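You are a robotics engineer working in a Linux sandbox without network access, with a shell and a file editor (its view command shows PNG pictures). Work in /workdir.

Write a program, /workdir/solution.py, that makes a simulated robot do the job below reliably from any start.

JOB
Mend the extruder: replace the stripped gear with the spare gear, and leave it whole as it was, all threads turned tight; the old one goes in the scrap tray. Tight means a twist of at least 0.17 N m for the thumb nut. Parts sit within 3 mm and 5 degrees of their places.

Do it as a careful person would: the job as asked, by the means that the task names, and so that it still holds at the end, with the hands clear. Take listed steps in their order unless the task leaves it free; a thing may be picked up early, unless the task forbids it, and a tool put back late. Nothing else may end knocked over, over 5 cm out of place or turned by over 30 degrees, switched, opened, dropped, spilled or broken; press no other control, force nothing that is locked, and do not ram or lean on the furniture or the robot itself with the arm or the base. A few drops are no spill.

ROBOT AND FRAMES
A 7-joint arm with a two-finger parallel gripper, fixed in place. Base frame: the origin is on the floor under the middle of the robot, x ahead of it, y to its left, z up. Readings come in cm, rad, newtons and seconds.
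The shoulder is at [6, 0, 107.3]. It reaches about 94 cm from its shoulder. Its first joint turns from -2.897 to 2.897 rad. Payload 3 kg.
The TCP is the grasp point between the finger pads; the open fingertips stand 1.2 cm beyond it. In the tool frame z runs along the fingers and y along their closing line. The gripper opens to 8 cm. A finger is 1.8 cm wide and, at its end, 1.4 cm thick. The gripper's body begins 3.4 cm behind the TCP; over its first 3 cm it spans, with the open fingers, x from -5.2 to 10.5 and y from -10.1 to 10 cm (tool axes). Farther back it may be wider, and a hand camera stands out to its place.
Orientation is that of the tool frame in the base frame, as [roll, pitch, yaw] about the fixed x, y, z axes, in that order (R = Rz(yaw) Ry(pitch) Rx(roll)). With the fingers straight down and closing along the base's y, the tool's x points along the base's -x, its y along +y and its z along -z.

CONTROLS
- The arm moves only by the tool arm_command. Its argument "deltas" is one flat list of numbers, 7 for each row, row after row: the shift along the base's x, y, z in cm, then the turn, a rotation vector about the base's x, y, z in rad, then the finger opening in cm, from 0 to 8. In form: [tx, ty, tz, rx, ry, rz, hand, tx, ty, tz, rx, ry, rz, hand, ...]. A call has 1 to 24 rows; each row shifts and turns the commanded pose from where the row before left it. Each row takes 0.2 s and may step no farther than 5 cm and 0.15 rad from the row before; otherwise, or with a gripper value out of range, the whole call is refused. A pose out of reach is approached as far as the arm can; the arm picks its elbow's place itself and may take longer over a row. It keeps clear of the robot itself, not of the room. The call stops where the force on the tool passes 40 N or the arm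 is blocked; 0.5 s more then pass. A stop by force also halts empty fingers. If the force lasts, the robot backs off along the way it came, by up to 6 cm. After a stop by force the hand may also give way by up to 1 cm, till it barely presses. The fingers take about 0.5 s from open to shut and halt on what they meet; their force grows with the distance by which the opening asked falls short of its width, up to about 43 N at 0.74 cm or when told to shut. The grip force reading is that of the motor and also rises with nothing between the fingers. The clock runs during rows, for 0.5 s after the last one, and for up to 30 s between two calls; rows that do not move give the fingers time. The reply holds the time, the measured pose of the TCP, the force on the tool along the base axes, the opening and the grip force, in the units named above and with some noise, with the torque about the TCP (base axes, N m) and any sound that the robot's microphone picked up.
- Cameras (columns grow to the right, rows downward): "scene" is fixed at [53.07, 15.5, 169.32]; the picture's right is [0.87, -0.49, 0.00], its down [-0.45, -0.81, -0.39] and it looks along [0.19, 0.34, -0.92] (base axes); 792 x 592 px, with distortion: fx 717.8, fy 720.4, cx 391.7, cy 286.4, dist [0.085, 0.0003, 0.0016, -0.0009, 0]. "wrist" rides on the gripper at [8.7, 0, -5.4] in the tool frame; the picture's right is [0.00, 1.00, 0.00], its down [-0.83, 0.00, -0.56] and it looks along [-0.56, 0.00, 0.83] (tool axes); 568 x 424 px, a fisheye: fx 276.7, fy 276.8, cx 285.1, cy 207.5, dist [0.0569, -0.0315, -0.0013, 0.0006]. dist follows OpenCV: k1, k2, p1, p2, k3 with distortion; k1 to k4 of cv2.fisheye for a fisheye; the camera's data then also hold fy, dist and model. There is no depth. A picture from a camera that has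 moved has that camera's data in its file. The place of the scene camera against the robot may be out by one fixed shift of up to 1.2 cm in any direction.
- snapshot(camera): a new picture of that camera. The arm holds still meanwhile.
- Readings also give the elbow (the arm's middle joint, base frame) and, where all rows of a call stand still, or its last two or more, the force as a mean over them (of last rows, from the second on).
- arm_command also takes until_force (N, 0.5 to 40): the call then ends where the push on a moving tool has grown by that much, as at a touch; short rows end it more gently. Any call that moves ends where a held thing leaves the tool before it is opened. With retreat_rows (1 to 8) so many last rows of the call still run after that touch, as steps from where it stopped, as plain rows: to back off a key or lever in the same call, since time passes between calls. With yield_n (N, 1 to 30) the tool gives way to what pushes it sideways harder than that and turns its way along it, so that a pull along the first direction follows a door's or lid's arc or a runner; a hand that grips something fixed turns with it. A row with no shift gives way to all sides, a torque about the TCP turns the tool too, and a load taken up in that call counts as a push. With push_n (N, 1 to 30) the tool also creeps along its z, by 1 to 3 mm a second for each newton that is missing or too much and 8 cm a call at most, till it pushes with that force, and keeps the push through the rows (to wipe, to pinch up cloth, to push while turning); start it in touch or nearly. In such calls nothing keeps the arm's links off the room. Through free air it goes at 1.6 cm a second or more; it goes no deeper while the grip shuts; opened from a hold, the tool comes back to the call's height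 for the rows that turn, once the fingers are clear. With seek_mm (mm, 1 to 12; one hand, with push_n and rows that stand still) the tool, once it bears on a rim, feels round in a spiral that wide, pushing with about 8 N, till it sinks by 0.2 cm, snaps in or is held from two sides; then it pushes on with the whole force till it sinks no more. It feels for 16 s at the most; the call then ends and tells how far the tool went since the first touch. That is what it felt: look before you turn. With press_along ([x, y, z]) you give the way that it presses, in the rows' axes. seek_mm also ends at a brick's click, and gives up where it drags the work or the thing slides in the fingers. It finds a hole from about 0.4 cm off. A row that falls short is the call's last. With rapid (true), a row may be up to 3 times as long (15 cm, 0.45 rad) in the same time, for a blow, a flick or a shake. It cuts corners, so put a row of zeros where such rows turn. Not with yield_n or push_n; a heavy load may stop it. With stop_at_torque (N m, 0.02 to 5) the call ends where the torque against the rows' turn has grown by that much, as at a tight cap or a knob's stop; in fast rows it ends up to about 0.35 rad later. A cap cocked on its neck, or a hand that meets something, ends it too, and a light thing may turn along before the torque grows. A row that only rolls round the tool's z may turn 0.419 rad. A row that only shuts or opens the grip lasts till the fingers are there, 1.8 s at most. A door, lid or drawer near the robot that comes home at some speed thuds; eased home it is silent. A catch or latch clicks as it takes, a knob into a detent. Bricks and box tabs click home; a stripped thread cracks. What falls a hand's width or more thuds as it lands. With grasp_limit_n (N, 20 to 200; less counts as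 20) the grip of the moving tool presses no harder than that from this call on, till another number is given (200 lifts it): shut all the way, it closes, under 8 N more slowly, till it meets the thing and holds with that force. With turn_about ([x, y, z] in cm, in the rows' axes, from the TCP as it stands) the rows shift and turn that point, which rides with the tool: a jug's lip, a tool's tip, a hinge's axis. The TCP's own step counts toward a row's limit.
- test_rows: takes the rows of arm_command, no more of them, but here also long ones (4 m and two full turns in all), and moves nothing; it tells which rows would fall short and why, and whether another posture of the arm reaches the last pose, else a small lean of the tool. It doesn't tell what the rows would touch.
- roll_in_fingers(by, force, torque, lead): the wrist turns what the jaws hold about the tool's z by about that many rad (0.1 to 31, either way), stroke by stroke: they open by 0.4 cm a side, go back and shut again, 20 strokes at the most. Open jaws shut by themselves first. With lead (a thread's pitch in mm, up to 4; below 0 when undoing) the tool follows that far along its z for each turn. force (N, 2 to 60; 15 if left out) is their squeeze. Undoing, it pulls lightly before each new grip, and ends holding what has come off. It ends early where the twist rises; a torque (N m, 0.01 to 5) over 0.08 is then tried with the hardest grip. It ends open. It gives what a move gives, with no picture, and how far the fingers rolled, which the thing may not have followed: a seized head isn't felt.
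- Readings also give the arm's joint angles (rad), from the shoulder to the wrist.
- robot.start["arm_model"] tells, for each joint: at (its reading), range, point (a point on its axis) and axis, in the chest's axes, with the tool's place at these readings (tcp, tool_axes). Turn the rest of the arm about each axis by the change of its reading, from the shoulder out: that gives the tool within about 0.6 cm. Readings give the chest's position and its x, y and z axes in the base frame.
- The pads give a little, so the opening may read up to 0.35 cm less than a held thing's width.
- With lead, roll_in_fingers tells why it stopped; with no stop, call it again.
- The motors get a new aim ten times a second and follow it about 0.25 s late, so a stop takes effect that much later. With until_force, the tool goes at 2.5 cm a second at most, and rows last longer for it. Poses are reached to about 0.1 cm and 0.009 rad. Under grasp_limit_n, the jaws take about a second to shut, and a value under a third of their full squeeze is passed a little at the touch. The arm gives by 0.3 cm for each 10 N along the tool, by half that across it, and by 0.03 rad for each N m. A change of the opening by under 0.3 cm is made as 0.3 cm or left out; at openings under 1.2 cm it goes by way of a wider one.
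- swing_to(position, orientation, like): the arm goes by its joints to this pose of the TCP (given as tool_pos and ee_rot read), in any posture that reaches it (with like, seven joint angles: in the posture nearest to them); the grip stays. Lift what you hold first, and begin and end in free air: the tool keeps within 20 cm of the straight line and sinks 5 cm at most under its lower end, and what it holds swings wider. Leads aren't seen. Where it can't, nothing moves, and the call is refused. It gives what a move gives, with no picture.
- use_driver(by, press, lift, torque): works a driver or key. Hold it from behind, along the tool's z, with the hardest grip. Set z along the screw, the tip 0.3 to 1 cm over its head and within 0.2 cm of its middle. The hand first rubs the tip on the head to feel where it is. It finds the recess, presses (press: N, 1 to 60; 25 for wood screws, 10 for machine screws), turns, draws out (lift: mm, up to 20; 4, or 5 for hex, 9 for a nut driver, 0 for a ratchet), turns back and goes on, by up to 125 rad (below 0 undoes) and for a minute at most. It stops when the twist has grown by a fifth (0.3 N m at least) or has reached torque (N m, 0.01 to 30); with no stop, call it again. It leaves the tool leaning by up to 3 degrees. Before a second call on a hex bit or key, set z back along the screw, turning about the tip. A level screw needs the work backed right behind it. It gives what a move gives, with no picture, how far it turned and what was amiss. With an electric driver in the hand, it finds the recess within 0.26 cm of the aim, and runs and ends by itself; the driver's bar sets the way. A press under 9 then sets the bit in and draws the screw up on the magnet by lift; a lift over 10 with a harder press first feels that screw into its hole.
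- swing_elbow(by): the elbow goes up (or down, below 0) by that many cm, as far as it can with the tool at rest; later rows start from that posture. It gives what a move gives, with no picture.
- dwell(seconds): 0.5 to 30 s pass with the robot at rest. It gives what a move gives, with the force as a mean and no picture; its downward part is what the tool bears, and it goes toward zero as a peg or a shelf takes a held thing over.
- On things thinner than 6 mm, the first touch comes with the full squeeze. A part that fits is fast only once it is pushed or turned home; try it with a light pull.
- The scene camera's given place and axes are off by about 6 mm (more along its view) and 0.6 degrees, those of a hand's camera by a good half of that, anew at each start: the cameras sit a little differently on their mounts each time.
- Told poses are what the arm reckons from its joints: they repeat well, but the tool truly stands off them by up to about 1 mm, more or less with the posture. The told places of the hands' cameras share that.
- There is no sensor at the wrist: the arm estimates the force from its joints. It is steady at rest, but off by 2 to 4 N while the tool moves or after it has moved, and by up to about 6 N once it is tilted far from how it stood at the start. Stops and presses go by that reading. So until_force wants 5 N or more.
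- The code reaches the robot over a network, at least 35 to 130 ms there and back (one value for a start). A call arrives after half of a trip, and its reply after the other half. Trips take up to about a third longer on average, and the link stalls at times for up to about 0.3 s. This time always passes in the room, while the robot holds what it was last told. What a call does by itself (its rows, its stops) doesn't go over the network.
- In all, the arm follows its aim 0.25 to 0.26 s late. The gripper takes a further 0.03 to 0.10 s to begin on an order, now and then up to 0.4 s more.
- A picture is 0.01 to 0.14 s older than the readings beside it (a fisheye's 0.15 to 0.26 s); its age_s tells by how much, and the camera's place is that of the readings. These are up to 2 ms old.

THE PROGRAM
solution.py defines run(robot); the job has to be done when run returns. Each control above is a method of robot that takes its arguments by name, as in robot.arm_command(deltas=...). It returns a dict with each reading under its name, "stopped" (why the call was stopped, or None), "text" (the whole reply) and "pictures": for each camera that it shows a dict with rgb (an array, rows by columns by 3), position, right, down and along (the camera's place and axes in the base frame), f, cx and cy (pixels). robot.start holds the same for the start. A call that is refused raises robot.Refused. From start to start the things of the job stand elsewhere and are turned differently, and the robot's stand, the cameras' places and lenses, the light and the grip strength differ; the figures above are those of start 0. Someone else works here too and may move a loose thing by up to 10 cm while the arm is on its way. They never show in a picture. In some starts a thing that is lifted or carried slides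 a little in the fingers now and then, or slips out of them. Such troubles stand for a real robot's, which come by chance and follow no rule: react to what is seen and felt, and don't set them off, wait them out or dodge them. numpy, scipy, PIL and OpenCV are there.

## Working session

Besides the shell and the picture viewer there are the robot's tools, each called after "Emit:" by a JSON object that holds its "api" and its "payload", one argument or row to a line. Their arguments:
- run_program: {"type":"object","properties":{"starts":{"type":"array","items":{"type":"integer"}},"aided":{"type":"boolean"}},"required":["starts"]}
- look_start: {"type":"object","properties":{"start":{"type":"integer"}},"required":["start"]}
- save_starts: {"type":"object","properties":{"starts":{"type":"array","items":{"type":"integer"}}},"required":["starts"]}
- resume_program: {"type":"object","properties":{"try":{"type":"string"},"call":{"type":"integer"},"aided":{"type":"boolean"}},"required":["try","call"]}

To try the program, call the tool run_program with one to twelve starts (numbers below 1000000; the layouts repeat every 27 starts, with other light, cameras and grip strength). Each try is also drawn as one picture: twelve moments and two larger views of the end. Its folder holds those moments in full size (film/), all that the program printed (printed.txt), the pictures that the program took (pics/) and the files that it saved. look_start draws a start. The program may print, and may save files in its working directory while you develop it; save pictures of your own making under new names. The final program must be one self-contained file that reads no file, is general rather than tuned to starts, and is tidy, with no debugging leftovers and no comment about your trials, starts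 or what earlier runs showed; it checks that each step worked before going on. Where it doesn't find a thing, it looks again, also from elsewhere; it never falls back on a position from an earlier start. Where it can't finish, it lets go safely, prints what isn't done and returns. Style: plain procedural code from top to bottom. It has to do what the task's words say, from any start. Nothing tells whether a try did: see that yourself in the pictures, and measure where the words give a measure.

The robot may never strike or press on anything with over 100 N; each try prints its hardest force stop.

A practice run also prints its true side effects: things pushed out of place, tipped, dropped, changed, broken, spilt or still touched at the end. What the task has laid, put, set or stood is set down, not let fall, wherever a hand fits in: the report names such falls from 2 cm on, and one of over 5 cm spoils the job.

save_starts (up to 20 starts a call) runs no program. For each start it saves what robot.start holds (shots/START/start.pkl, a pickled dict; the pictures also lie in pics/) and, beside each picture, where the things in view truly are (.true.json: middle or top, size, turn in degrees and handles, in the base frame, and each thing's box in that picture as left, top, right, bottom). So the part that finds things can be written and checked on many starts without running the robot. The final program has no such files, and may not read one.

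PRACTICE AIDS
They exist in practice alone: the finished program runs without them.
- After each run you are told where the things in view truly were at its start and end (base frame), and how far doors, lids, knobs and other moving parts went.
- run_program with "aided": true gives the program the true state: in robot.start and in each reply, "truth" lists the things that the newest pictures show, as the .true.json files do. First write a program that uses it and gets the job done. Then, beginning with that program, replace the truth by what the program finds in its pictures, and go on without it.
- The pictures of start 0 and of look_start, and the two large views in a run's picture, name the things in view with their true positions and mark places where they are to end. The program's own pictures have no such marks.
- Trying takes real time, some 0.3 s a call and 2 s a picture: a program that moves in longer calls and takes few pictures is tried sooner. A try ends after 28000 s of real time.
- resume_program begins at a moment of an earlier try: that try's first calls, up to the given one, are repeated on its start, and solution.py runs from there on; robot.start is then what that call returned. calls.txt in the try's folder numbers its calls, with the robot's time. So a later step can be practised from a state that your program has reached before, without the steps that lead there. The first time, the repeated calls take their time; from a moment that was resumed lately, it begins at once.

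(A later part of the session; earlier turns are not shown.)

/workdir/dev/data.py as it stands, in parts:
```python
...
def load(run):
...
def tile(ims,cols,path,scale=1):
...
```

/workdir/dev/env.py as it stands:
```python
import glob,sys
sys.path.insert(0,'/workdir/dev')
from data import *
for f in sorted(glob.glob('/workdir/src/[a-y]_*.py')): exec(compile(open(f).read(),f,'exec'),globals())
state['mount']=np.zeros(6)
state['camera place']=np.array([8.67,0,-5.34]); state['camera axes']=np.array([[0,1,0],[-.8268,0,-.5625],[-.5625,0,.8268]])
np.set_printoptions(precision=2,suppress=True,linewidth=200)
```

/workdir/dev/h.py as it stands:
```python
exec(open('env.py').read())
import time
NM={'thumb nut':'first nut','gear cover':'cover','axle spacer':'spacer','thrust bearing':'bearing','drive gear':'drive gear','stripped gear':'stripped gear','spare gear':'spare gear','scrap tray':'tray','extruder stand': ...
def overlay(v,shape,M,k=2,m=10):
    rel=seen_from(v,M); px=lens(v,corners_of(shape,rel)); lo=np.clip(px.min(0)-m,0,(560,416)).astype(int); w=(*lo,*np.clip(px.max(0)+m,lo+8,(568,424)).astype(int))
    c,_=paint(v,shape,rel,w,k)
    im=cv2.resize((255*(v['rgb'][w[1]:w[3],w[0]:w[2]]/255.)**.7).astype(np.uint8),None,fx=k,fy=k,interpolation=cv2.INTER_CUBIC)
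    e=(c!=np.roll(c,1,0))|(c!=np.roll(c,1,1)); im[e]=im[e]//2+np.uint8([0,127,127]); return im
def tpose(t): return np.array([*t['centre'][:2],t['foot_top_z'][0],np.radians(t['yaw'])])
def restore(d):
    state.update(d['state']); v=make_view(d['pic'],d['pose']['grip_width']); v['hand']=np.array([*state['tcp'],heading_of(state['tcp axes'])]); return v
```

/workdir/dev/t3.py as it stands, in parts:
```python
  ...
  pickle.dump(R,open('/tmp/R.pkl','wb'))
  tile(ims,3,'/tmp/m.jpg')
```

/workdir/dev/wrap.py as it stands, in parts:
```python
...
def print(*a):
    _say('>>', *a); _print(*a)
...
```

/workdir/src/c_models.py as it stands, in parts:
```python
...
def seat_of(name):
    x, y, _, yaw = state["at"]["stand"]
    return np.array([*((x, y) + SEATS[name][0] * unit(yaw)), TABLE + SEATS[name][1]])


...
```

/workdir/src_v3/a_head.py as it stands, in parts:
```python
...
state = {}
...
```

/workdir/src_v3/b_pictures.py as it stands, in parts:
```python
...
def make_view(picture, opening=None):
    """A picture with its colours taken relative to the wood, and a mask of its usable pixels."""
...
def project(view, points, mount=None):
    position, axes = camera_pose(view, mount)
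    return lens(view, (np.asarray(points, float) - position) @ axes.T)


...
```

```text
truly, parts that move: kitchen scale tare button slides from 0 (shut) to 2 (open) mm: -0 at the start, -0 to -0 on the way, -0 at the end; bed up button slides from 0 (shut) to 2 (open) mm: -0 at the start, -0 to -0 on the way, -0 at the end; bed down button slides from 0 (shut) to 2 (open) mm: -0 at the start, -0 to -0 on the way, -0 at the end; motors free button slides from 0 (shut) to 2 (open) mm: -0 at the start, -0 to -0 on the way, -0 at the end; stop button slides from 0 (shut) to 2 (open) mm: -0 at the start, -0 to -0 on the way, -0 at the end; fan dial turns from -60 (shut) to 60 (open) degrees: -60 at the start, -60 to -60 on the way, -60 at the end; file dial turns from -30 (shut) to 30 (open) degrees: -30 at the start, -30 to -30 on the way, -30 at the end; home button slides from 0 (shut) to 2 (open) mm: -0 at the start, -0 to -0 on the way, -0 at the end
DROP first nut from [-6.6  7.8] to [-6.8  6.8] z [76.0, 77.4] tilt 0 moved 1.1
ERR second nut the second nut slipped from the fingers
DROP cover from [-0.6  3.1] to [-0.  0.] z [89.2, 90.9] tilt 3 moved 3.2
stand grab 0.0 [52.45 40.89 90.91]
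DROP spacer [52.82 48.27 91.  ] unseen
DROP bearing [58.07 43.94 91.  ] unseen
DROP drive gear from [ 8.2 -0.7] to [2.5 0.1] z [81.6, 84.1] tilt 0 moved 5.8
stand grab 0.8 [54.72 39.68 83.71]
ERR drive gear something is in the hand's way
ERR stripped gear the extruder does not stay in its place
ERR spare gear the hand cannot get at the spare gear
DROP first nut from [-12.1  -2. ] to [-24.9  -4.2] z [76.0, 77.4] tilt 0 moved 13.0
real 2116 cpu 131 sim 892 calls 455

start 55: the program ran to its end; ended at 786 s after 374 calls; force stops 0; side effects: fd nut0 on the floor; fd nut1 on the floor; picture: runs/015_start55/film.png
truly, at the start (base frame, cm): extruder stand middle [50.6, 49.6, 81.5], turned -23.0 degrees; motor pinion middle [47.1, 51.1, 82.5], turned -23.0 degrees; spare gear middle [62.1, 24.0, 77.0], turned 65.0 degrees; drive gear middle [53.0, 48.6, 82.8], turned -23.0 degrees; gear cover middle [50.6, 49.6, 85.5], turned -23.0 degrees; thumb nut middle [44.8, 52.2, 86.6], turned -23.0 degrees; thumb nut middle [56.5, 47.1, 86.6], turned -23.0 degrees; stripped gear middle [49.9, 49.9, 82.6], turned -23.0 degrees; scrap tray top [32.5, 59.4, 76.4], turned -45.0 degrees; scrap tray middle [32.5, 59.4, 77.2], turned -45.0 degrees
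truly, at the end (base frame, cm): 
truly, parts that move: kitchen scale tare button slides from 0 (shut) to 2 (open) mm: -0 at the start, -0 to -0 on the way, -0 at the end; bed down button slides from 0 (shut) to 2 (open) mm: -0 at the start, -0 to -0 on the way, -0 at the end; motors free button slides from 0 (shut) to 2 (open) mm: -0 at the start, -0 to -0 on the way, -0 at the end; bed up button slides from 0 (shut) to 2 (open) mm: -0 at the start, -0 to -0 on the way, -0 at the end; fan dial turns from -60 (shut) to 60 (open) degrees: -60 at the start, -60 to -60 on the way, -60 at the end; stop button slides from 0 (shut) to 2 (open) mm: -0 at the start, -0 to -0 on the way, -0 at the end; file dial turns from -30 (shut) to 30 (open) degrees: -30 at the start, -30 to -30 on the way, -30 at the end; home button slides from 0 (shut) to 2 (open) mm: -0 at the start, -0 to -0 on the way, -0 at the end
DROP first nut from [-7.6  0.7] to [-27.3  -0.2] z [75.6, 78.8] tilt 90 moved 19.7
DROP second nut from [6.3 0. ] to [6.4 0.1] z [85.9, 87.3] tilt 0 moved 0.1
stand grab 2.32 [56.46 47.06 87.42]
ERR second nut the arm was stopped: stopped in row 6: the held thing left the tool; the commanded pose is now the measured one
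DROP cover from [ 0.9 -3. ] to [-0.1  0. ] z [85.1, 85.9] tilt 0 moved 3.2
stand grab 0.46 [50.65 49.59 86.32]
ERR cover the arm was stopped: stopped in row 2: the held thing left the tool; the commanded pose is now the measured one
DROP spacer [50.43 52.48 91.  ] unseen
DROP bearing [52.13 45.49 91.  ] unseen
DROP drive gear from [ 8.5 -0.3] to [2.4 0.3] z [81.6, 84.1] tilt 0 moved 6.1
stand grab 0.78 [52.86 48.42 83.83]
ERR drive gear something is in the hand's way
ERR stripped gear the fingers met something on their way to the stripped gear
ERR spare gear the spare gear is not where it was
real 2022 cpu 74 sim 786 calls 375

start 60: the program ran to its end; ended at 791 s after 366 calls; force stops 0; side effects: fd worn was dropped, not set down; picture: runs/015_start60/film.png
truly, at the start (base frame, cm): extruder stand middle [51.7, 47.9, 81.5], turned 9.0 degrees; motor pinion middle [47.9, 47.3, 82.5], turned 9.0 degrees; spare gear middle [65.7, 39.7, 77.0], turned -110.0 degrees; drive gear middle [54.2, 48.3, 82.8], turned 9.0 degrees; gear cover middle [51.7, 47.9, 85.5], turned 9.0 degrees; thumb nut middle [45.3, 46.9, 86.6], turned 9.0 degrees; thumb nut middle [58.0, 48.9, 86.6], turned 9.0 degrees; stripped gear middle [50.9, 47.8, 82.6], turned 9.0 degrees; scrap tray top [32.5, 59.4, 76.4], turned -45.0 degrees; scrap tray middle [32.5, 59.4, 77.2], turned -45.0 degrees; orange filament spool middle [24.0, 73.5, 79.1], turned -30.0 degrees
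truly, at the end (base frame, cm): extruder stand middle [51.7, 47.8, 81.5], turned 11.0 degrees; motor pinion middle [48.0, 47.0, 82.5], turned 12.0 degrees; spare gear middle [54.9, 40.3, 77.0], turned 126.0 degrees; drive gear middle [47.9, 31.3, 77.2], turned -123.0 degrees; axle spacer middle [44.1, 33.7, 76.6], turned -100.0 degrees; thrust bearing middle [50.7, 58.2, 76.8], turned 39.0 degrees; gear cover middle [48.9, 55.0, 76.4], turned 17.0 degrees; thumb nut middle [40.7, 48.3, 76.7], turned -35.0 degrees; thumb nut middle [63.9, 31.1, 76.7], turned 148.0 degrees; stripped gear middle [54.6, 33.3, 77.0], turned 9.0 degrees; scrap tray top [32.5, 59.4, 76.4], turned -45.0 degrees; scrap tray middle [32.5, 59.4, 77.2], turned -45.0 degrees; tangled failed print middle [69.6, 47.1, 76.7], turned -45.0 degrees; orange filament spool middle [24.0, 73.5, 79.1], turned -30.0 degrees; bed up button middle [76.9, 49.2, 81.2], slid to -0.0 (shut 0.0, open 0.2); extruder leaflet middle [66.8, 77.7, 89.3], turned -44.0 degrees
truly, parts that move: kitchen scale tare button slides from 0 (shut) to 2 (open) mm: -0 at the start, -0 to -0 on the way, -0 at the end; fan dial turns from -60 (shut) to 60 (open) degrees: -60 at the start, -60 to -60 on the way, -60 at the end; motors free button slides from 0 (shut) to 2 (open) mm: -0 at the start, -0 to -0 on the way, -0 at the end; bed down button slides from 0 (shut) to 2 (open) mm: -0 at the start, -0 to -0 on the way, -0 at the end; stop button slides from 0 (shut) to 2 (open) mm: -0 at the start, -0 to -0 on the way, -0 at the end; bed up button slides from 0 (shut) to 2 (open) mm: -0 at the start, -0 to -0 on the way, -0 at the end; file dial turns from -30 (shut) to 30 (open) degrees: -30 at the start, -30 to -30 on the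 way, -30 at the end; home button slides from 0 (shut) to 2 (open) mm: -0 at the start, -0 to -0 on the way, -0 at the end
DROP first nut from [-9.1  0.8] to [-19.5   3.3] z [76.0, 77.4] tilt 0 moved 10.7
DROP second nut from [ 6.3 -1.3] to [6.4 0. ] z [86.5, 87.9] tilt 0 moved 1.4
stand grab 2.27 [58.   49.07 88.05]
DROP cover from [-0.4  4.4] to [-1.4  7.5] z [76.0, 76.8] tilt 0 moved 3.3
DROP spacer from [-1.  -1.5] to [-0.9 -0. ] z [83.6, 85.0] tilt 0 moved 1.5
stand grab 1.26 [50.88 47.6  85.14]
ERR spacer something is in the hand's way
DROP bearing from [0.6 5.9] to [ 1.  10.4] z [75.9, 77.8] tilt 158 moved 4.6
DROP drive gear from [ 2.2 -3.1] to [ -7.  -15.4] z [76.0, 78.5] tilt 180 moved 15.3
DROP stripped gear from [ 0.3 -7.4] to [  0.  -14.8] z [76.0, 78.0] tilt 0 moved 7.4
DROP spare gear from [ 1.2 -5.1] to [ 1.6 -7.9] z [76.0, 78.0] tilt 0 moved 2.8
ERR cover the hand cannot get at the cover
DROP first nut from [-10.2   2.4] to [-10.8   2.6] z [76.0, 77.4] tilt 0 moved 0.6
real 1987 cpu 66 sim 791 calls 367

start 64: the program ran to its end; ended at 773 s after 379 calls; force stops 0; side effects: fd worn was dropped, not set down; picture: runs/015_start64/film.png
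truly, at the start (base frame, cm): extruder stand middle [59.5, 50.8, 81.5], turned -77.0 degrees; motor pinion middle [58.6, 54.5, 82.5], turned -77.0 degrees; spare gear middle [52.4, 29.4, 77.0], turned 162.0 degrees; drive gear middle [60.1, 48.4, 82.8], turned -77.0 degrees; gear cover middle [59.5, 50.8, 85.5], turned -77.0 degrees; thumb nut middle [58.0, 57.1, 86.6], turned -77.0 degrees; thumb nut middle [60.9, 44.6, 86.6], turned -77.0 degrees; stripped gear middle [59.3, 51.6, 82.6], turned -77.0 degrees; scrap tray top [44.3, 47.2, 76.4], turned -128.0 degrees; fan dial middle [68.6, 12.4, 81.8], turned to -60.0 degrees (shut -60.0, open 60.0); file dial middle [68.6, 8.8, 81.8], turned to -30.0 degrees (shut -30.0, open 30.0); stop button middle [69.2, 16.0, 81.2], slid to -0.0 (shut 0.0, open 0.2); motors free button middle [69.2, 19.1, 81.2], slid to -0.0 (shut 0.0, open 0.2); bed down button middle [69.2, 22.3, 81.2], slid to -0.0 (shut 0.0, open 0.2); bed up button middle [69.2, 25.4, 81.2], slid to -0.0 (shut 0.0, open 0.2); tangled failed print middle [62.5, 29.0, 76.7], turned -90.0 degrees
truly, at the end (base frame, cm): extruder stand middle [59.4, 50.8, 81.5], turned -77.0 degrees; motor pinion middle [58.6, 54.5, 82.5], turned -77.0 degrees; spare gear middle [52.5, 30.1, 77.0], turned 161.0 degrees; drive gear middle [59.8, 49.1, 86.4], turned 13.0 degrees; axle spacer middle [48.2, 53.1, 76.6], turned 177.0 degrees; thrust bearing middle [64.5, 7.3, 77.1], turned 108.0 degrees; gear cover middle [45.4, 61.9, 76.4], turned -75.0 degrees; thumb nut middle [39.0, 56.3, 76.7], turned -3.0 degrees; thumb nut middle [61.7, 39.9, 76.7], turned -8.0 degrees; stripped gear middle [43.7, 57.5, 77.4], turned -11.0 degrees; scrap tray top [43.2, 46.8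, 76.4], turned -133.0 degrees; tangled failed print middle [62.5, 29.0, 76.7], turned -90.0 degrees; bed up button middle [69.2, 25.4, 81.2], slid to -0.0 (shut 0.0, open 0.2); bed down button middle [69.2, 22.3, 81.2], slid to -0.0 (shut 0.0, open 0.2); home button middle [73.8, 25.4, 81.2], slid to -0.0 (shut 0.0, open 0.2); scrap tray middle [43.2, 46.8, 77.2], turned -133.0 degrees
truly, parts that move: fan dial turns from -60 (shut) to 60 (open) degrees: -60 at the start, -60 to -60 on the way, -60 at the end; file dial turns from -30 (shut) to 30 (open) degrees: -30 at the start, -30 to -30 on the way, -30 at the end; stop button slides from 0 (shut) to 2 (open) mm: -0 at the start, -0 to -0 on the way, -0 at the end; motors free button slides from 0 (shut) to 2 (open) mm: -0 at the start, -0 to -0 on the way, -0 at the end; bed down button slides from 0 (shut) to 2 (open) mm: -0 at the start, -0 to -0 on the way, -0 at the end; bed up button slides from 0 (shut) to 2 (open) mm: -0 at the start, -0 to -0 on the way, -0 at the end; home button slides from 0 (shut) to 2 (open) mm: -0 at the start, -0 to -0 on the way, -0 at the end; heat button slides from 0 (shut) to 2 (open) mm: -0 at the start, -0 to -0 on the way, -0 at the end
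DROP first nut from [-6.4 -0. ] to [-6.3  0.1] z [86.5, 87.9] tilt 0 moved 0.1
stand grab 2.28 [57.99 57.11 88.01]
DROP second nut from [11.6 -0.4] to [11.3 -0.2] z [76.0, 77.4] tilt 0 moved 0.4
DROP cover from [-0.5 -1.3] to [0.1 0. ] z [85.1, 85.9] tilt 0 moved 1.4
stand grab 2.96 [59.37 50.84 86.31]
DROP spacer from [ 1.8 -3.7] to [ -4.6 -10.4] z [75.7, 77.6] tilt 90 moved 9.3
DROP bearing from [ 3.8 -2.6] to [43.7 -4.6] z [75.6, 78.6] tilt 90 moved 40.0
DROP drive gear from [ 3.2 -4. ] to [  8.7 -10. ] z [76.0, 78.5] tilt 0 moved 8.2
DROP stripped gear from [ 2.1 -1.1] to [ -9.9 -13.8] z [74.6, 80.3] tilt 138 moved 17.5
ERR spare gear the spare gear slipped from the fingers
DROP drive gear from [2.5 0. ] to [1.9 0.1] z [83.8, 89.0] tilt 39 moved 0.6
ERR second nut the hand cannot get at the second nut
real 1903 cpu 64 sim 773 calls 380

start 70: the program ran to its end; ended at 695 s after 335 calls; force stops 0; side effects: fd worn on the floor; fd worn was dropped, not set down; picture: runs/015_start70/film.png
truly, at the start (base frame, cm): extruder stand middle [60.0, 38.4, 81.5], turned -34.0 degrees; motor pinion middle [56.9, 40.5, 82.5], turned -34.0 degrees; spare gear middle [44.5, 26.7, 77.0], turned -10.0 degrees; drive gear middle [62.1, 37.0, 82.8], turned -34.0 degrees; gear cover middle [60.0, 38.4, 85.5], turned -34.0 degrees; thumb nut middle [54.7, 41.9, 86.6], turned -34.0 degrees; thumb nut middle [65.4, 34.8, 86.6], turned -34.0 degrees; stripped gear middle [59.4, 38.8, 82.6], turned -34.0 degrees; scrap tray top [66.2, 16.4, 76.4], turned 36.0 degrees; orange filament spool middle [34.6, 48.8, 79.1], turned -30.0 degrees
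truly, at the end (base frame, cm): extruder stand middle [60.0, 38.3, 81.5], turned -33.0 degrees; motor pinion middle [56.8, 40.4, 82.5], turned -33.0 degrees; spare gear middle [54.4, 34.9, 77.5], turned 129.0 degrees; drive gear middle [74.0, 21.9, 77.2], turned -133.0 degrees; axle spacer middle [52.2, 22.9, 76.7], turned 58.0 degrees; thrust bearing middle [55.0, 25.8, 76.4], turned -120.0 degrees; gear cover middle [53.5, 32.4, 76.4], turned -31.0 degrees; thumb nut middle [43.0, 47.2, 77.0], turned 88.0 degrees; thumb nut middle [68.3, 31.5, 76.7], turned 37.0 degrees; scrap tray top [66.2, 16.4, 76.4], turned 36.0 degrees; scrap tray middle [66.2, 16.4, 77.2], turned 36.0 degrees; tangled failed print middle [80.2, 22.3, 76.7], turned -45.0 degrees; extruder leaflet middle [75.8, 50.4, 89.3], turned -48.0 degrees; bed up button middle [87.5, 24.5, 81.2], slid to -0.0 (shut 0.0, open 0.2); home button middle [90.8, 27.8, 81.2], slid to -0.0 (shut 0.0, open 0.2); bed down button middle [89.8, 22.3, 81.2], slid to -0.0 (shut 0.0, open 0.2)
truly, parts that move: kitchen scale tare button slides from 0 (shut) to 2 (open) mm: -0 at the start, -0 to -0 on the way, -0 at the end; bed up button slides from 0 (shut) to 2 (open) mm: -0 at the start, -0 to -0 on the way, -0 at the end; bed down button slides from 0 (shut) to 2 (open) mm: -0 at the start, -0 to -0 on the way, -0 at the end; motors free button slides from 0 (shut) to 2 (open) mm: -0 at the start, -0 to -0 on the way, -0 at the end; home button slides from 0 (shut) to 2 (open) mm: -0 at the start, -0 to -0 on the way, -0 at the end; stop button slides from 0 (shut) to 2 (open) mm: -0 at the start, -0 to -0 on the way, -0 at the end; heat button slides from 0 (shut) to 2 (open) mm: -0 at the start, -0 to -0 on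 the way, -0 at the end
DROP first nut from [-10.   -2.1] to [-19.   -2.1] z [76.3, 77.7] tilt 180 moved 9.0
DROP second nut from [11.5 -1.4] to [10.7 -1.1] z [76.0, 77.4] tilt 0 moved 0.9
DROP cover from [-0.3 -4.5] to [-2.2 -8.5] z [76.0, 76.8] tilt 0 moved 4.4
DROP spacer from [ 1.5 -2. ] to [  2.  -17.2] z [76.0, 77.4] tilt 180 moved 15.2
DROP bearing from [2.6 0. ] to [2.5 0.1] z [84.1, 85.0] tilt 0 moved 0.1
stand grab 2.11 [62.08 37.   85.27]
DROP drive gear from [ 2.6 -0. ] to [ 2.6 -0. ] z [81.6, 84.1] tilt 0 moved 0.0
stand grab 5.02 [62.09 36.96 83.7 ]
DROP stripped gear from [ 5.  -5.2] to [-4.3 -8.1] z [0.0, 2.0] tilt 0 moved 9.7
DROP spare gear from [-1.3 -3. ] to [-2.8 -5.9] z [75.7, 79.3] tilt 162 moved 3.2
ERR cover the hand cannot get at the cover
ERR second nut the hand cannot get at the second nut
real 1762 cpu 60 sim 695 calls 336

start 73: the program ran to its end; ended at 812 s after 384 calls; force stops 0; side effects: none; picture: runs/015_start73/film.png
truly, at the start (base frame, cm): extruder stand middle [55.0, 53.4, 81.5], turned -46.0 degrees; motor pinion middle [52.3, 56.2, 82.5], turned -46.0 degrees; spare gear middle [66.8, 31.5, 77.0], turned 72.0 degrees; drive gear middle [56.7, 51.6, 82.8], turned -46.0 degrees; gear cover middle [55.0, 53.4, 85.5], turned -46.0 degrees; thumb nut middle [50.5, 58.0, 86.6], turned -46.0 degrees; thumb nut middle [59.4, 48.8, 86.6], turned -46.0 degrees; stripped gear middle [54.4, 54.0, 82.6], turned -46.0 degrees; scrap tray top [32.5, 59.4, 76.4], turned -45.0 degrees
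truly, at the end (base frame, cm): extruder stand middle [55.0, 53.2, 81.5], turned -46.0 degrees; motor pinion middle [52.3, 56.0, 82.5], turned -45.0 degrees; spare gear middle [50.2, 49.0, 77.4], turned 146.0 degrees; drive gear middle [63.8, 39.6, 77.2], turned -74.0 degrees; axle spacer middle [39.3, 53.0, 76.7], turned 164.0 degrees; thrust bearing middle [56.7, 34.6, 76.4], turned -118.0 degrees; gear cover middle [48.0, 44.9, 76.4], turned -38.0 degrees; thumb nut middle [42.8, 61.7, 77.2], turned 36.0 degrees; thumb nut middle [54.6, 45.5, 77.1], turned 18.0 degrees; stripped gear middle [40.3, 66.9, 77.0], turned 1.0 degrees; scrap tray top [32.5, 59.4, 76.4], turned -45.0 degrees; scrap tray middle [32.5, 59.4, 77.2], turned -45.0 degrees; extruder leaflet middle [63.7, 74.3, 89.3], turned -43.0 degrees; orange filament spool middle [24.0, 73.5, 79.1], turned -30.0 degrees; kitchen scale tare button middle [37.4, 84.8, 77.9], slid to -0.0 (shut 0.0, open 0.2); tangled failed print middle [69.6, 47.1, 76.7], turned -45.0 degrees
truly, parts that move: kitchen scale tare button slides from 0 (shut) to 2 (open) mm: -0 at the start, -0 to -0 on the way, -0 at the end; bed down button slides from 0 (shut) to 2 (open) mm: -0 at the start, -0 to -0 on the way, -0 at the end; motors free button slides from 0 (shut) to 2 (open) mm: -0 at the start, -0 to -0 on the way, -0 at the end; fan dial turns from -60 (shut) to 60 (open) degrees: -60 at the start, -60 to -60 on the way, -60 at the end; bed up button slides from 0 (shut) to 2 (open) mm: -0 at the start, -0 to -0 on the way, -0 at the end; stop button slides from 0 (shut) to 2 (open) mm: -0 at the start, -0 to -0 on the way, -0 at the end; file dial turns from -30 (shut) to 30 (open) degrees: -30 at the start, -30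 to -30 on the way, -30 at the end; home button slides from 0 (shut) to 2 (open) mm: -0 at the start, -0 to -0 on the way, -0 at the end
DROP first nut from [-10.5  -1.3] to [-10.2  -1.3] z [76.0, 77.4] tilt 0 moved 0.3
DROP second nut from [ 5.2 -5.4] to [ 5.5 -5.6] z [75.5, 78.8] tilt 58 moved 0.4
DROP cover from [ 1.6 -6.1] to [  1.1 -10.6] z [76.0, 76.8] tilt 0 moved 4.6
DROP spacer from [-2.7 -2.4] to [-1.8 -1.4] z [82.5, 83.9] tilt 0 moved 1.3
stand grab 1.29 [52.57 53.76 84.84]
DROP bearing from [2.5 0.1] to [ 2.6 -0.1] z [84.1, 85.0] tilt 0 moved 0.1
stand grab 2.07 [56.67 51.52 85.22]
DROP drive gear from [2.5 0. ] to [2.7 0. ] z [81.6, 84.1] tilt 0 moved 0.1
stand grab 6.97 [56.77 51.53 83.64]
DROP stripped gear from [-2.2  0.3] to [-0.8 -0. ] z [81.6, 83.6] tilt 0 moved 1.4
stand grab 2.02 [54.4  53.79 83.71]
DROP spare gear from [ 1.8 -1.7] to [-0.3 -6.4] z [74.6, 80.3] tilt 138 moved 5.2
ERR cover the hand cannot get at the cover
DROP first nut from [-7.6 -0.8] to [-14.5  -2.7] z [75.9, 78.5] tilt 90 moved 7.2
real 1967 cpu 60 sim 812 calls 385

start 76: the program crashed; ended at 827 s after 392 calls; force stops 0; side effects: none; picture: runs/015_start76/film.png
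truly, at the start (base frame, cm): extruder stand middle [32.5, 64.8, 81.5], turned -2.0 degrees; motor pinion middle [28.7, 64.9, 82.5], turned -2.0 degrees; spare gear middle [54.1, 52.9, 77.0], turned 135.0 degrees; drive gear middle [35.0, 64.7, 82.8], turned -2.0 degrees; gear cover middle [32.5, 64.8, 85.5], turned -2.0 degrees; thumb nut middle [26.1, 65.0, 86.6], turned -2.0 degrees; thumb nut middle [38.9, 64.5, 86.6], turned -2.0 degrees; stripped gear middle [31.7, 64.8, 82.6], turned -2.0 degrees; scrap tray top [16.0, 55.0, 76.4], turned 0.0 degrees; orange filament spool middle [0.0, 59.0, 79.1], turned 15.0 degrees; scrap tray middle [16.0, 55.0, 77.2], turned 0.0 degrees; kitchen scale tare button middle [1.5, 76.4, 77.9], slid to -0.0 (shut 0.0, open 0.2)
truly, at the end (base frame, cm): 
truly, parts that move: kitchen scale tare button slides from 0 (shut) to 2 (open) mm: -0 at the start, -0 to -0 on the way, -0 at the end; bed up button slides from 0 (shut) to 2 (open) mm: -0 at the start, -0 to -0 on the way, -0 at the end; bed down button slides from 0 (shut) to 2 (open) mm: -0 at the start, -0 to -0 on the way, -0 at the end; motors free button slides from 0 (shut) to 2 (open) mm: -0 at the start, -0 to -0 on the way, -0 at the end; stop button slides from 0 (shut) to 2 (open) mm: -0 at the start, -0 to -0 on the way, -0 at the end; home button slides from 0 (shut) to 2 (open) mm: -0 at the start, -0 to -0 on the way, -0 at the end; heat button slides from 0 (shut) to 2 (open) mm: -0 at the start, -0 to -0 on the way, -0 at the end; fan dial turns from -60 (shut) to 60 (open) degrees: -60 at the start, -60 to -60 on the way, -60 at the end
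DROP first nut from [-5.8 -3. ] to [ -5.8 -15.2] z [76.0, 77.4] tilt 0 moved 12.2
DROP second nut from [ 9.  -1.1] to [ 22.2 -11.2] z [76.0, 77.4] tilt 0 moved 16.6
DROP cover from [-0.6  5.3] to [-0.  0.] z [89.7, 90.5] tilt 0 moved 5.3
stand grab 0.0 [32.48 64.72 90.84]
DROP spacer [32.72 59.37 91.  ] unseen
DROP bearing [35.84 58.53 91.  ] unseen
DROP drive gear from [ 8.6 -0.3] to [2.5 0.1] z [81.6, 84.1] tilt 0 moved 6.1
stand grab 0.78 [34.97 64.56 83.73]
ERR drive gear something is in the hand's way
ERR stripped gear the stand was not found
real 2048 cpu 85 sim 826 calls 393
Traceback (most recent call last):
  File "solution.py", line 1305, in run
    _run(Proxy(robot))
    ~~~~^^^^^^^^^^^^^^
  File "solution.py", line 1232, in run
    pick_up(name); t = drop(name, seat_of(name), seat_heading(name, state['hold']), rng, True)
    ~~~~~~~^^^^^^
  File "solution.py", line 1279, in _w
    r = f(*a, **k); after(r, *a, **k); return r
  File "solution.py", line 1033, in pick_up
    plan = plan_grip(name)
  File "solution.py", line 694, in plan_grip
    seatable = lean or abs(wrist_turn(seat_heading(name, hold), seat_of(name))) < 2.7
                                      ~~~~~~~~~~~~^^^^^^^^^^^^
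  File "solution.py", line 682, in seat_heading
    stand = state["at"]["stand"]
            ~~~~~~~~~~~^^^^^^^^^
KeyError: 'stand'

start 52: the program ran to its end; ended at 743 s after 362 calls; force stops 1, the hardest at 40 N; side effects: fd nut1 on the floor; picture: runs/015_start52/film.png
truly, at the start (base frame, cm): extruder stand middle [51.2, 37.1, 81.5], turned 3.0 degrees; motor pinion middle [47.4, 36.9, 82.5], turned 3.0 degrees; spare gear middle [64.1, 50.7, 77.0], turned -132.0 degrees; drive gear middle [53.7, 37.2, 82.8], turned 3.0 degrees; gear cover middle [51.2, 37.1, 85.5], turned 3.0 degrees; thumb nut middle [44.8, 36.8, 86.6], turned 3.0 degrees; thumb nut middle [57.6, 37.4, 86.6], turned 3.0 degrees; stripped gear middle [50.4, 37.1, 82.6], turned 3.0 degrees; scrap tray top [41.8, 53.0, 76.4], turned 49.0 degrees; orange filament spool middle [15.0, 44.0, 79.1], turned 15.0 degrees; scrap tray middle [41.8, 53.0, 77.2], turned 49.0 degrees; kitchen scale tare button middle [16.5, 61.4, 77.9], slid to -0.0 (shut 0.0, open 0.2)
truly, at the end (base frame, cm): extruder stand middle [51.0, 37.0, 81.5], turned 3.0 degrees; motor pinion middle [47.2, 36.8, 82.5], turned 5.0 degrees; spare gear middle [50.6, 37.3, 86.2], turned 30.0 degrees; drive gear middle [53.7, 52.9, 77.2], turned 146.0 degrees; axle spacer middle [48.8, 43.2, 76.7], turned 11.0 degrees; thrust bearing middle [62.1, 38.4, 76.4], turned 170.0 degrees; gear cover middle [50.1, 46.6, 76.4], turned 23.0 degrees; thumb nut middle [41.0, 37.6, 76.7], turned 83.0 degrees; stripped gear middle [34.4, 42.9, 77.0], turned -166.0 degrees; scrap tray top [41.8, 53.0, 76.4], turned 49.0 degrees; scrap tray middle [41.8, 53.0, 77.2], turned 49.0 degrees; orange filament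 spool middle [15.0, 44.0, 79.1], turned 15.0 degrees; tangled failed print middle [66.0, 57.5, 76.7], turned 0.0 degrees; kitchen scale tare button middle [16.5, 61.4, 77.9], slid to -0.0 (shut 0.0, open 0.2); extruder leaflet middle [42.9, 75.3, 89.3], turned -2.0 degrees; bed up button middle [69.6, 64.2, 81.2], slid to -0.0 (shut 0.0, open 0.2)
truly, parts that move: kitchen scale tare button slides from 0 (shut) to 2 (open) mm: -0 at the start, -0 to -0 on the way, -0 at the end; bed up button slides from 0 (shut) to 2 (open) mm: -0 at the start, -0 to -0 on the way, -0 at the end; bed down button slides from 0 (shut) to 2 (open) mm: -0 at the start, -0 to -0 on the way, -0 at the end; motors free button slides from 0 (shut) to 2 (open) mm: -0 at the start, -0 to -0 on the way, -0 at the end; stop button slides from 0 (shut) to 2 (open) mm: -0 at the start, -0 to -0 on the way, -0 at the end; home button slides from 0 (shut) to 2 (open) mm: -0 at the start, -0 to -0 on the way, -0 at the end; heat button slides from 0 (shut) to 2 (open) mm: -0 at the start, -0 to -0 on the way, -0 at the end
DROP first nut from [-10.8   1.3] to [-10.1   1.2] z [76.0, 77.4] tilt 0 moved 0.7
DROP second nut from [9.2 0.8] to [-17.3 -75.7] z [1.6, 4.3] tilt 107 moved 80.9
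DROP cover from [0.6 4. ] to [-0.1  0. ] z [85.1, 85.9] tilt 0 moved 4.0
stand grab 0.47 [51.08 37.04 86.28]
ERR cover the arm was stopped: stopped in row 2: the held thing left the tool; the commanded pose is now the measured one
DROP spacer [48.93 42.22 91.  ] unseen
DROP bearing [60.65 38.71 91.  ] unseen
DROP drive gear from [2.6 1.6] to [2.7 0.2] z [81.6, 84.1] tilt 0 moved 1.4
stand grab 5.03 [53.74 37.17 83.74]
DROP stripped gear from [-1.   1.4] to [-0.8  0. ] z [81.6, 83.6] tilt 0 moved 1.3
stand grab 2.42 [50.33 37.02 83.73]
DROP spare gear from [-0.8  0.1] to [13.9 12.8] z [76.0, 78.0] tilt 0 moved 19.4
ERR first nut the hand cannot get at the first nut
real 1905 cpu 66 sim 743 calls 363

start 59: the program ran to its end; ended at 766 s after 378 calls; force stops 0; side effects: none; picture: runs/015_start59/film.png
truly, at the start (base frame, cm): extruder stand middle [74.1, 30.4, 81.5], turned -115.0 degrees; motor pinion middle [75.7, 33.9, 82.5], turned -115.0 degrees; spare gear middle [56.7, 28.1, 77.0], turned 148.0 degrees; drive gear middle [73.0, 28.1, 82.8], turned -115.0 degrees; gear cover middle [74.1, 30.4, 85.5], turned -115.0 degrees; thumb nut middle [76.9, 36.2, 86.6], turned -115.0 degrees; thumb nut middle [71.4, 24.6, 86.6], turned -115.0 degrees; stripped gear middle [74.4, 31.1, 82.6], turned -115.0 degrees; scrap tray top [60.0, 49.0, 76.4], turned -90.0 degrees; tangled failed print middle [77.5, 14.0, 76.7], turned -90.0 degrees; fan dial middle [83.6, -2.6, 81.8], turned to -60.0 degrees (shut -60.0, open 60.0); file dial middle [83.6, -6.2, 81.8], turned to -30.0 degrees (shut -30.0, open 30.0); stop button middle [84.2, 1.0, 81.2], slid to -0.0 (shut 0.0, open 0.2); motors free button middle [84.2, 4.1, 81.2], slid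 to -0.0 (shut 0.0, open 0.2); bed down button middle [84.2, 7.3, 81.2], slid to -0.0 (shut 0.0, open 0.2); bed up button middle [84.2, 10.4, 81.2], slid to -0.0 (shut 0.0, open 0.2)
truly, at the end (base frame, cm): extruder stand middle [74.1, 30.4, 81.5], turned -115.0 degrees; motor pinion middle [75.7, 33.9, 82.5], turned -116.0 degrees; spare gear middle [65.7, 32.7, 77.0], turned -120.0 degrees; drive gear middle [60.0, 27.4, 77.2], turned 26.0 degrees; axle spacer middle [69.4, 34.8, 76.7], turned -115.0 degrees; thrust bearing middle [78.0, 24.3, 76.4], turned -115.0 degrees; gear cover middle [62.0, 15.4, 76.4], turned -105.0 degrees; thumb nut middle [72.2, 42.8, 76.7], turned -44.0 degrees; thumb nut middle [65.0, 12.1, 77.2], turned -103.0 degrees; stripped gear middle [63.0, 36.5, 77.0], turned 164.0 degrees; scrap tray top [60.0, 49.0, 76.4], turned -90.0 degrees; scrap tray middle [60.0, 49.0, 77.2], turned -90.0 degrees; kitchen scale tare button middle [81.4, 63.5, 77.9], slid to -0.0 (shut 0.0, open 0.2); orange filament spool middle [64.0, 65.0, 79.1], turned -75.0 degrees; extruder leaflet middle [97.7, 37.9, 89.3], turned -90.0 degrees; tangled failed print middle [77.5, 14.0, 76.7], turned -90.0 degrees
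truly, parts that move: fan dial turns from -60 (shut) to 60 (open) degrees: -60 at the start, -60 to -60 on the way, -60 at the end; file dial turns from -30 (shut) to 30 (open) degrees: -30 at the start, -30 to -30 on the way, -30 at the end; stop button slides from 0 (shut) to 2 (open) mm: -0 at the start, -0 to -0 on the way, -0 at the end; motors free button slides from 0 (shut) to 2 (open) mm: -0 at the start, -0 to -0 on the way, -0 at the end; bed down button slides from 0 (shut) to 2 (open) mm: -0 at the start, -0 to -0 on the way, -0 at the end; bed up button slides from 0 (shut) to 2 (open) mm: -0 at the start, -0 to -0 on the way, -0 at the end; home button slides from 0 (shut) to 2 (open) mm: -0 at the start, -0 to -0 on the way, -0 at the end; heat button slides from 0 (shut) to 2 (open) mm: -0 at the start, -0 to -0 on the way, -0 at the end
DROP first nut from [-10.5  -7.5] to [-10.3  -7. ] z [76.0, 77.4] tilt 0 moved 0.6
DROP second nut from [14.   1.5] to [13.   1.2] z [76.0, 77.4] tilt 0 moved 1.1
DROP cover from [ 0.4 -1.4] to [-0.  0.] z [85.1, 85.9] tilt 0 moved 1.5
stand grab 2.95 [74.09 30.37 86.23]
DROP spacer from [-2.2 -6.7] to [-1.9 -6.1] z [76.0, 77.4] tilt 0 moved 0.6
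DROP bearing from [4.4 7.6] to [3.8 6.2] z [76.0, 76.9] tilt 0 moved 1.5
DROP drive gear from [ 2.4 -6.3] to [  9.  -11.7] z [74.9, 80.1] tilt 30 moved 8.5
DROP stripped gear from [-0.8  0. ] to [-0.9  0. ] z [81.6, 83.6] tilt 0 moved 0.1
stand grab 2.02 [74.46 31.23 83.76]
DROP spare gear from [ 1.4 -5.6] to [ 1.5 -8.5] z [76.0, 78.0] tilt 0 moved 2.8
ERR bearing the hand cannot get at the bearing
ERR spacer the hand cannot get at the spacer
DROP second nut from [8.  0.1] to [20.4 -0.1] z [75.6, 78.8] tilt 90 moved 12.4
ERR first nut the first nut is not where it was
real 1844 cpu 64 sim 766 calls 379
```

```bash
cd /workdir
cd dev && cat > mkl.py <<'EOF'
exec(open('h.py').read())
import re
RN={v:k for k,v in NM.items()}; RN['second nut']='thumb nut'
B=[]
for run in sys.argv[1:]:
    tr=open(f'/workdir/runs/{run}/trace.txt').read()
    L=pickle.load(open(f'/workdir/runs/{run}/log.pkl','rb'))
    D=load(run); first=[d for d in D if 'get_to_know' in d['tag']][-10:]
    for m in re.finditer(r'^(\d+) \d+s LOST (\D+) (\S+) (\S+) (\S+)',tr,re.M):
        i=int(m[1]); n=m[2]; at=np.array([float(x) for x in m.groups()[2:]])
        P=[r for t,r in L[i:i+12] if r.get('pictures') and 'look_round' in t][:4]
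        st=P[0]['state']; T={}
        for r in P:
            for q in r['truth']:
                if 'centre' in q: T[q['name'],tuple(q['centre'])]=q
        C=[q for (k,_),q in T.items() if k==RN[n]]
        if 'nut' in n:
            other='second nut' if n=='first nut' else 'first nut'; state.update(st)
            o=seat_of(other)[:2] if other in st['fitted'] else st['at'].get(other,seat_of(other))[:2]
            C=[q for q in sorted(C,key=lambda q:-np.linalg.norm(q['centre'][:2]-o)) if np.linalg.norm(q['centre'][:2]-o)>1.5]
        B.append(dict(run=run,i=i,name=n,at=at,pics=[r['pictures']['wrist'] for r in P],state=st,true=C[0] if C else None,all=list(T.values())))
pickle.dump(B,open('/tmp/lost.pkl','wb')); print(len(B)); print([b['true'] for b in B if b['true'] and b['true']['tilt']>20][0])
EOF
python3 mkl.py $(cd ../runs; ls -d 015*)
cat > l.py <<'EOF'
exec(open('h.py').read())
import copy
cv2.setNumThreads(1)
B=pickle.load(open('/tmp/lost.pkl','rb'))
def get(b):
    state.update(copy.deepcopy(b['state'])); state['at'].pop(b['name'],0)
    return [make_view(dict(p,rgb=cv2.imdecode(p['rgb'],1)),8) for p in b['pics']]
def crop(v,c,h=34,k=2):
    x,y=np.clip(project(v,c),h,(567-h,423-h)).astype(int)
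    return cv2.resize((255*(v['rgb'][y-h:y+h,x-h:x+h]/255.)**.7).astype(np.uint8),None,fx=k,fy=k,interpolation=cv2.INTER_CUBIC)
EOF
cat > t10.py <<'EOF'
exec(open('l.py').read())
ims=[]
for k,b in enumerate(B):
    t=b['true']
    if t and np.linalg.norm(t['centre'][:2]-b['at'][:2])<7 and (t['tilt']>5 or t['foot_top_z'][0]>77) and 'cover' not in b['name']:
        V=get(b); im=np.hstack([crop(v,t['centre']) for v in V[::2]]); cv2.putText(im,'%d %s %d'%(k,b['name'],t['tilt']),(2,12),0,.45,(0,255,0)); ims.append(im)
tile(ims,5,'/tmp/m.jpg'); print(len(ims))
EOF
python3 t10.py
```

```text
107
{'name': 'drive gear', 'centre': [69.1, 38.9, 77.4], 'size': [5.1, 5.1, 2.5], 'yaw': 3.0, 'tilt': 170, 'foot_top_z': [75.5, 79.2]}
33
```

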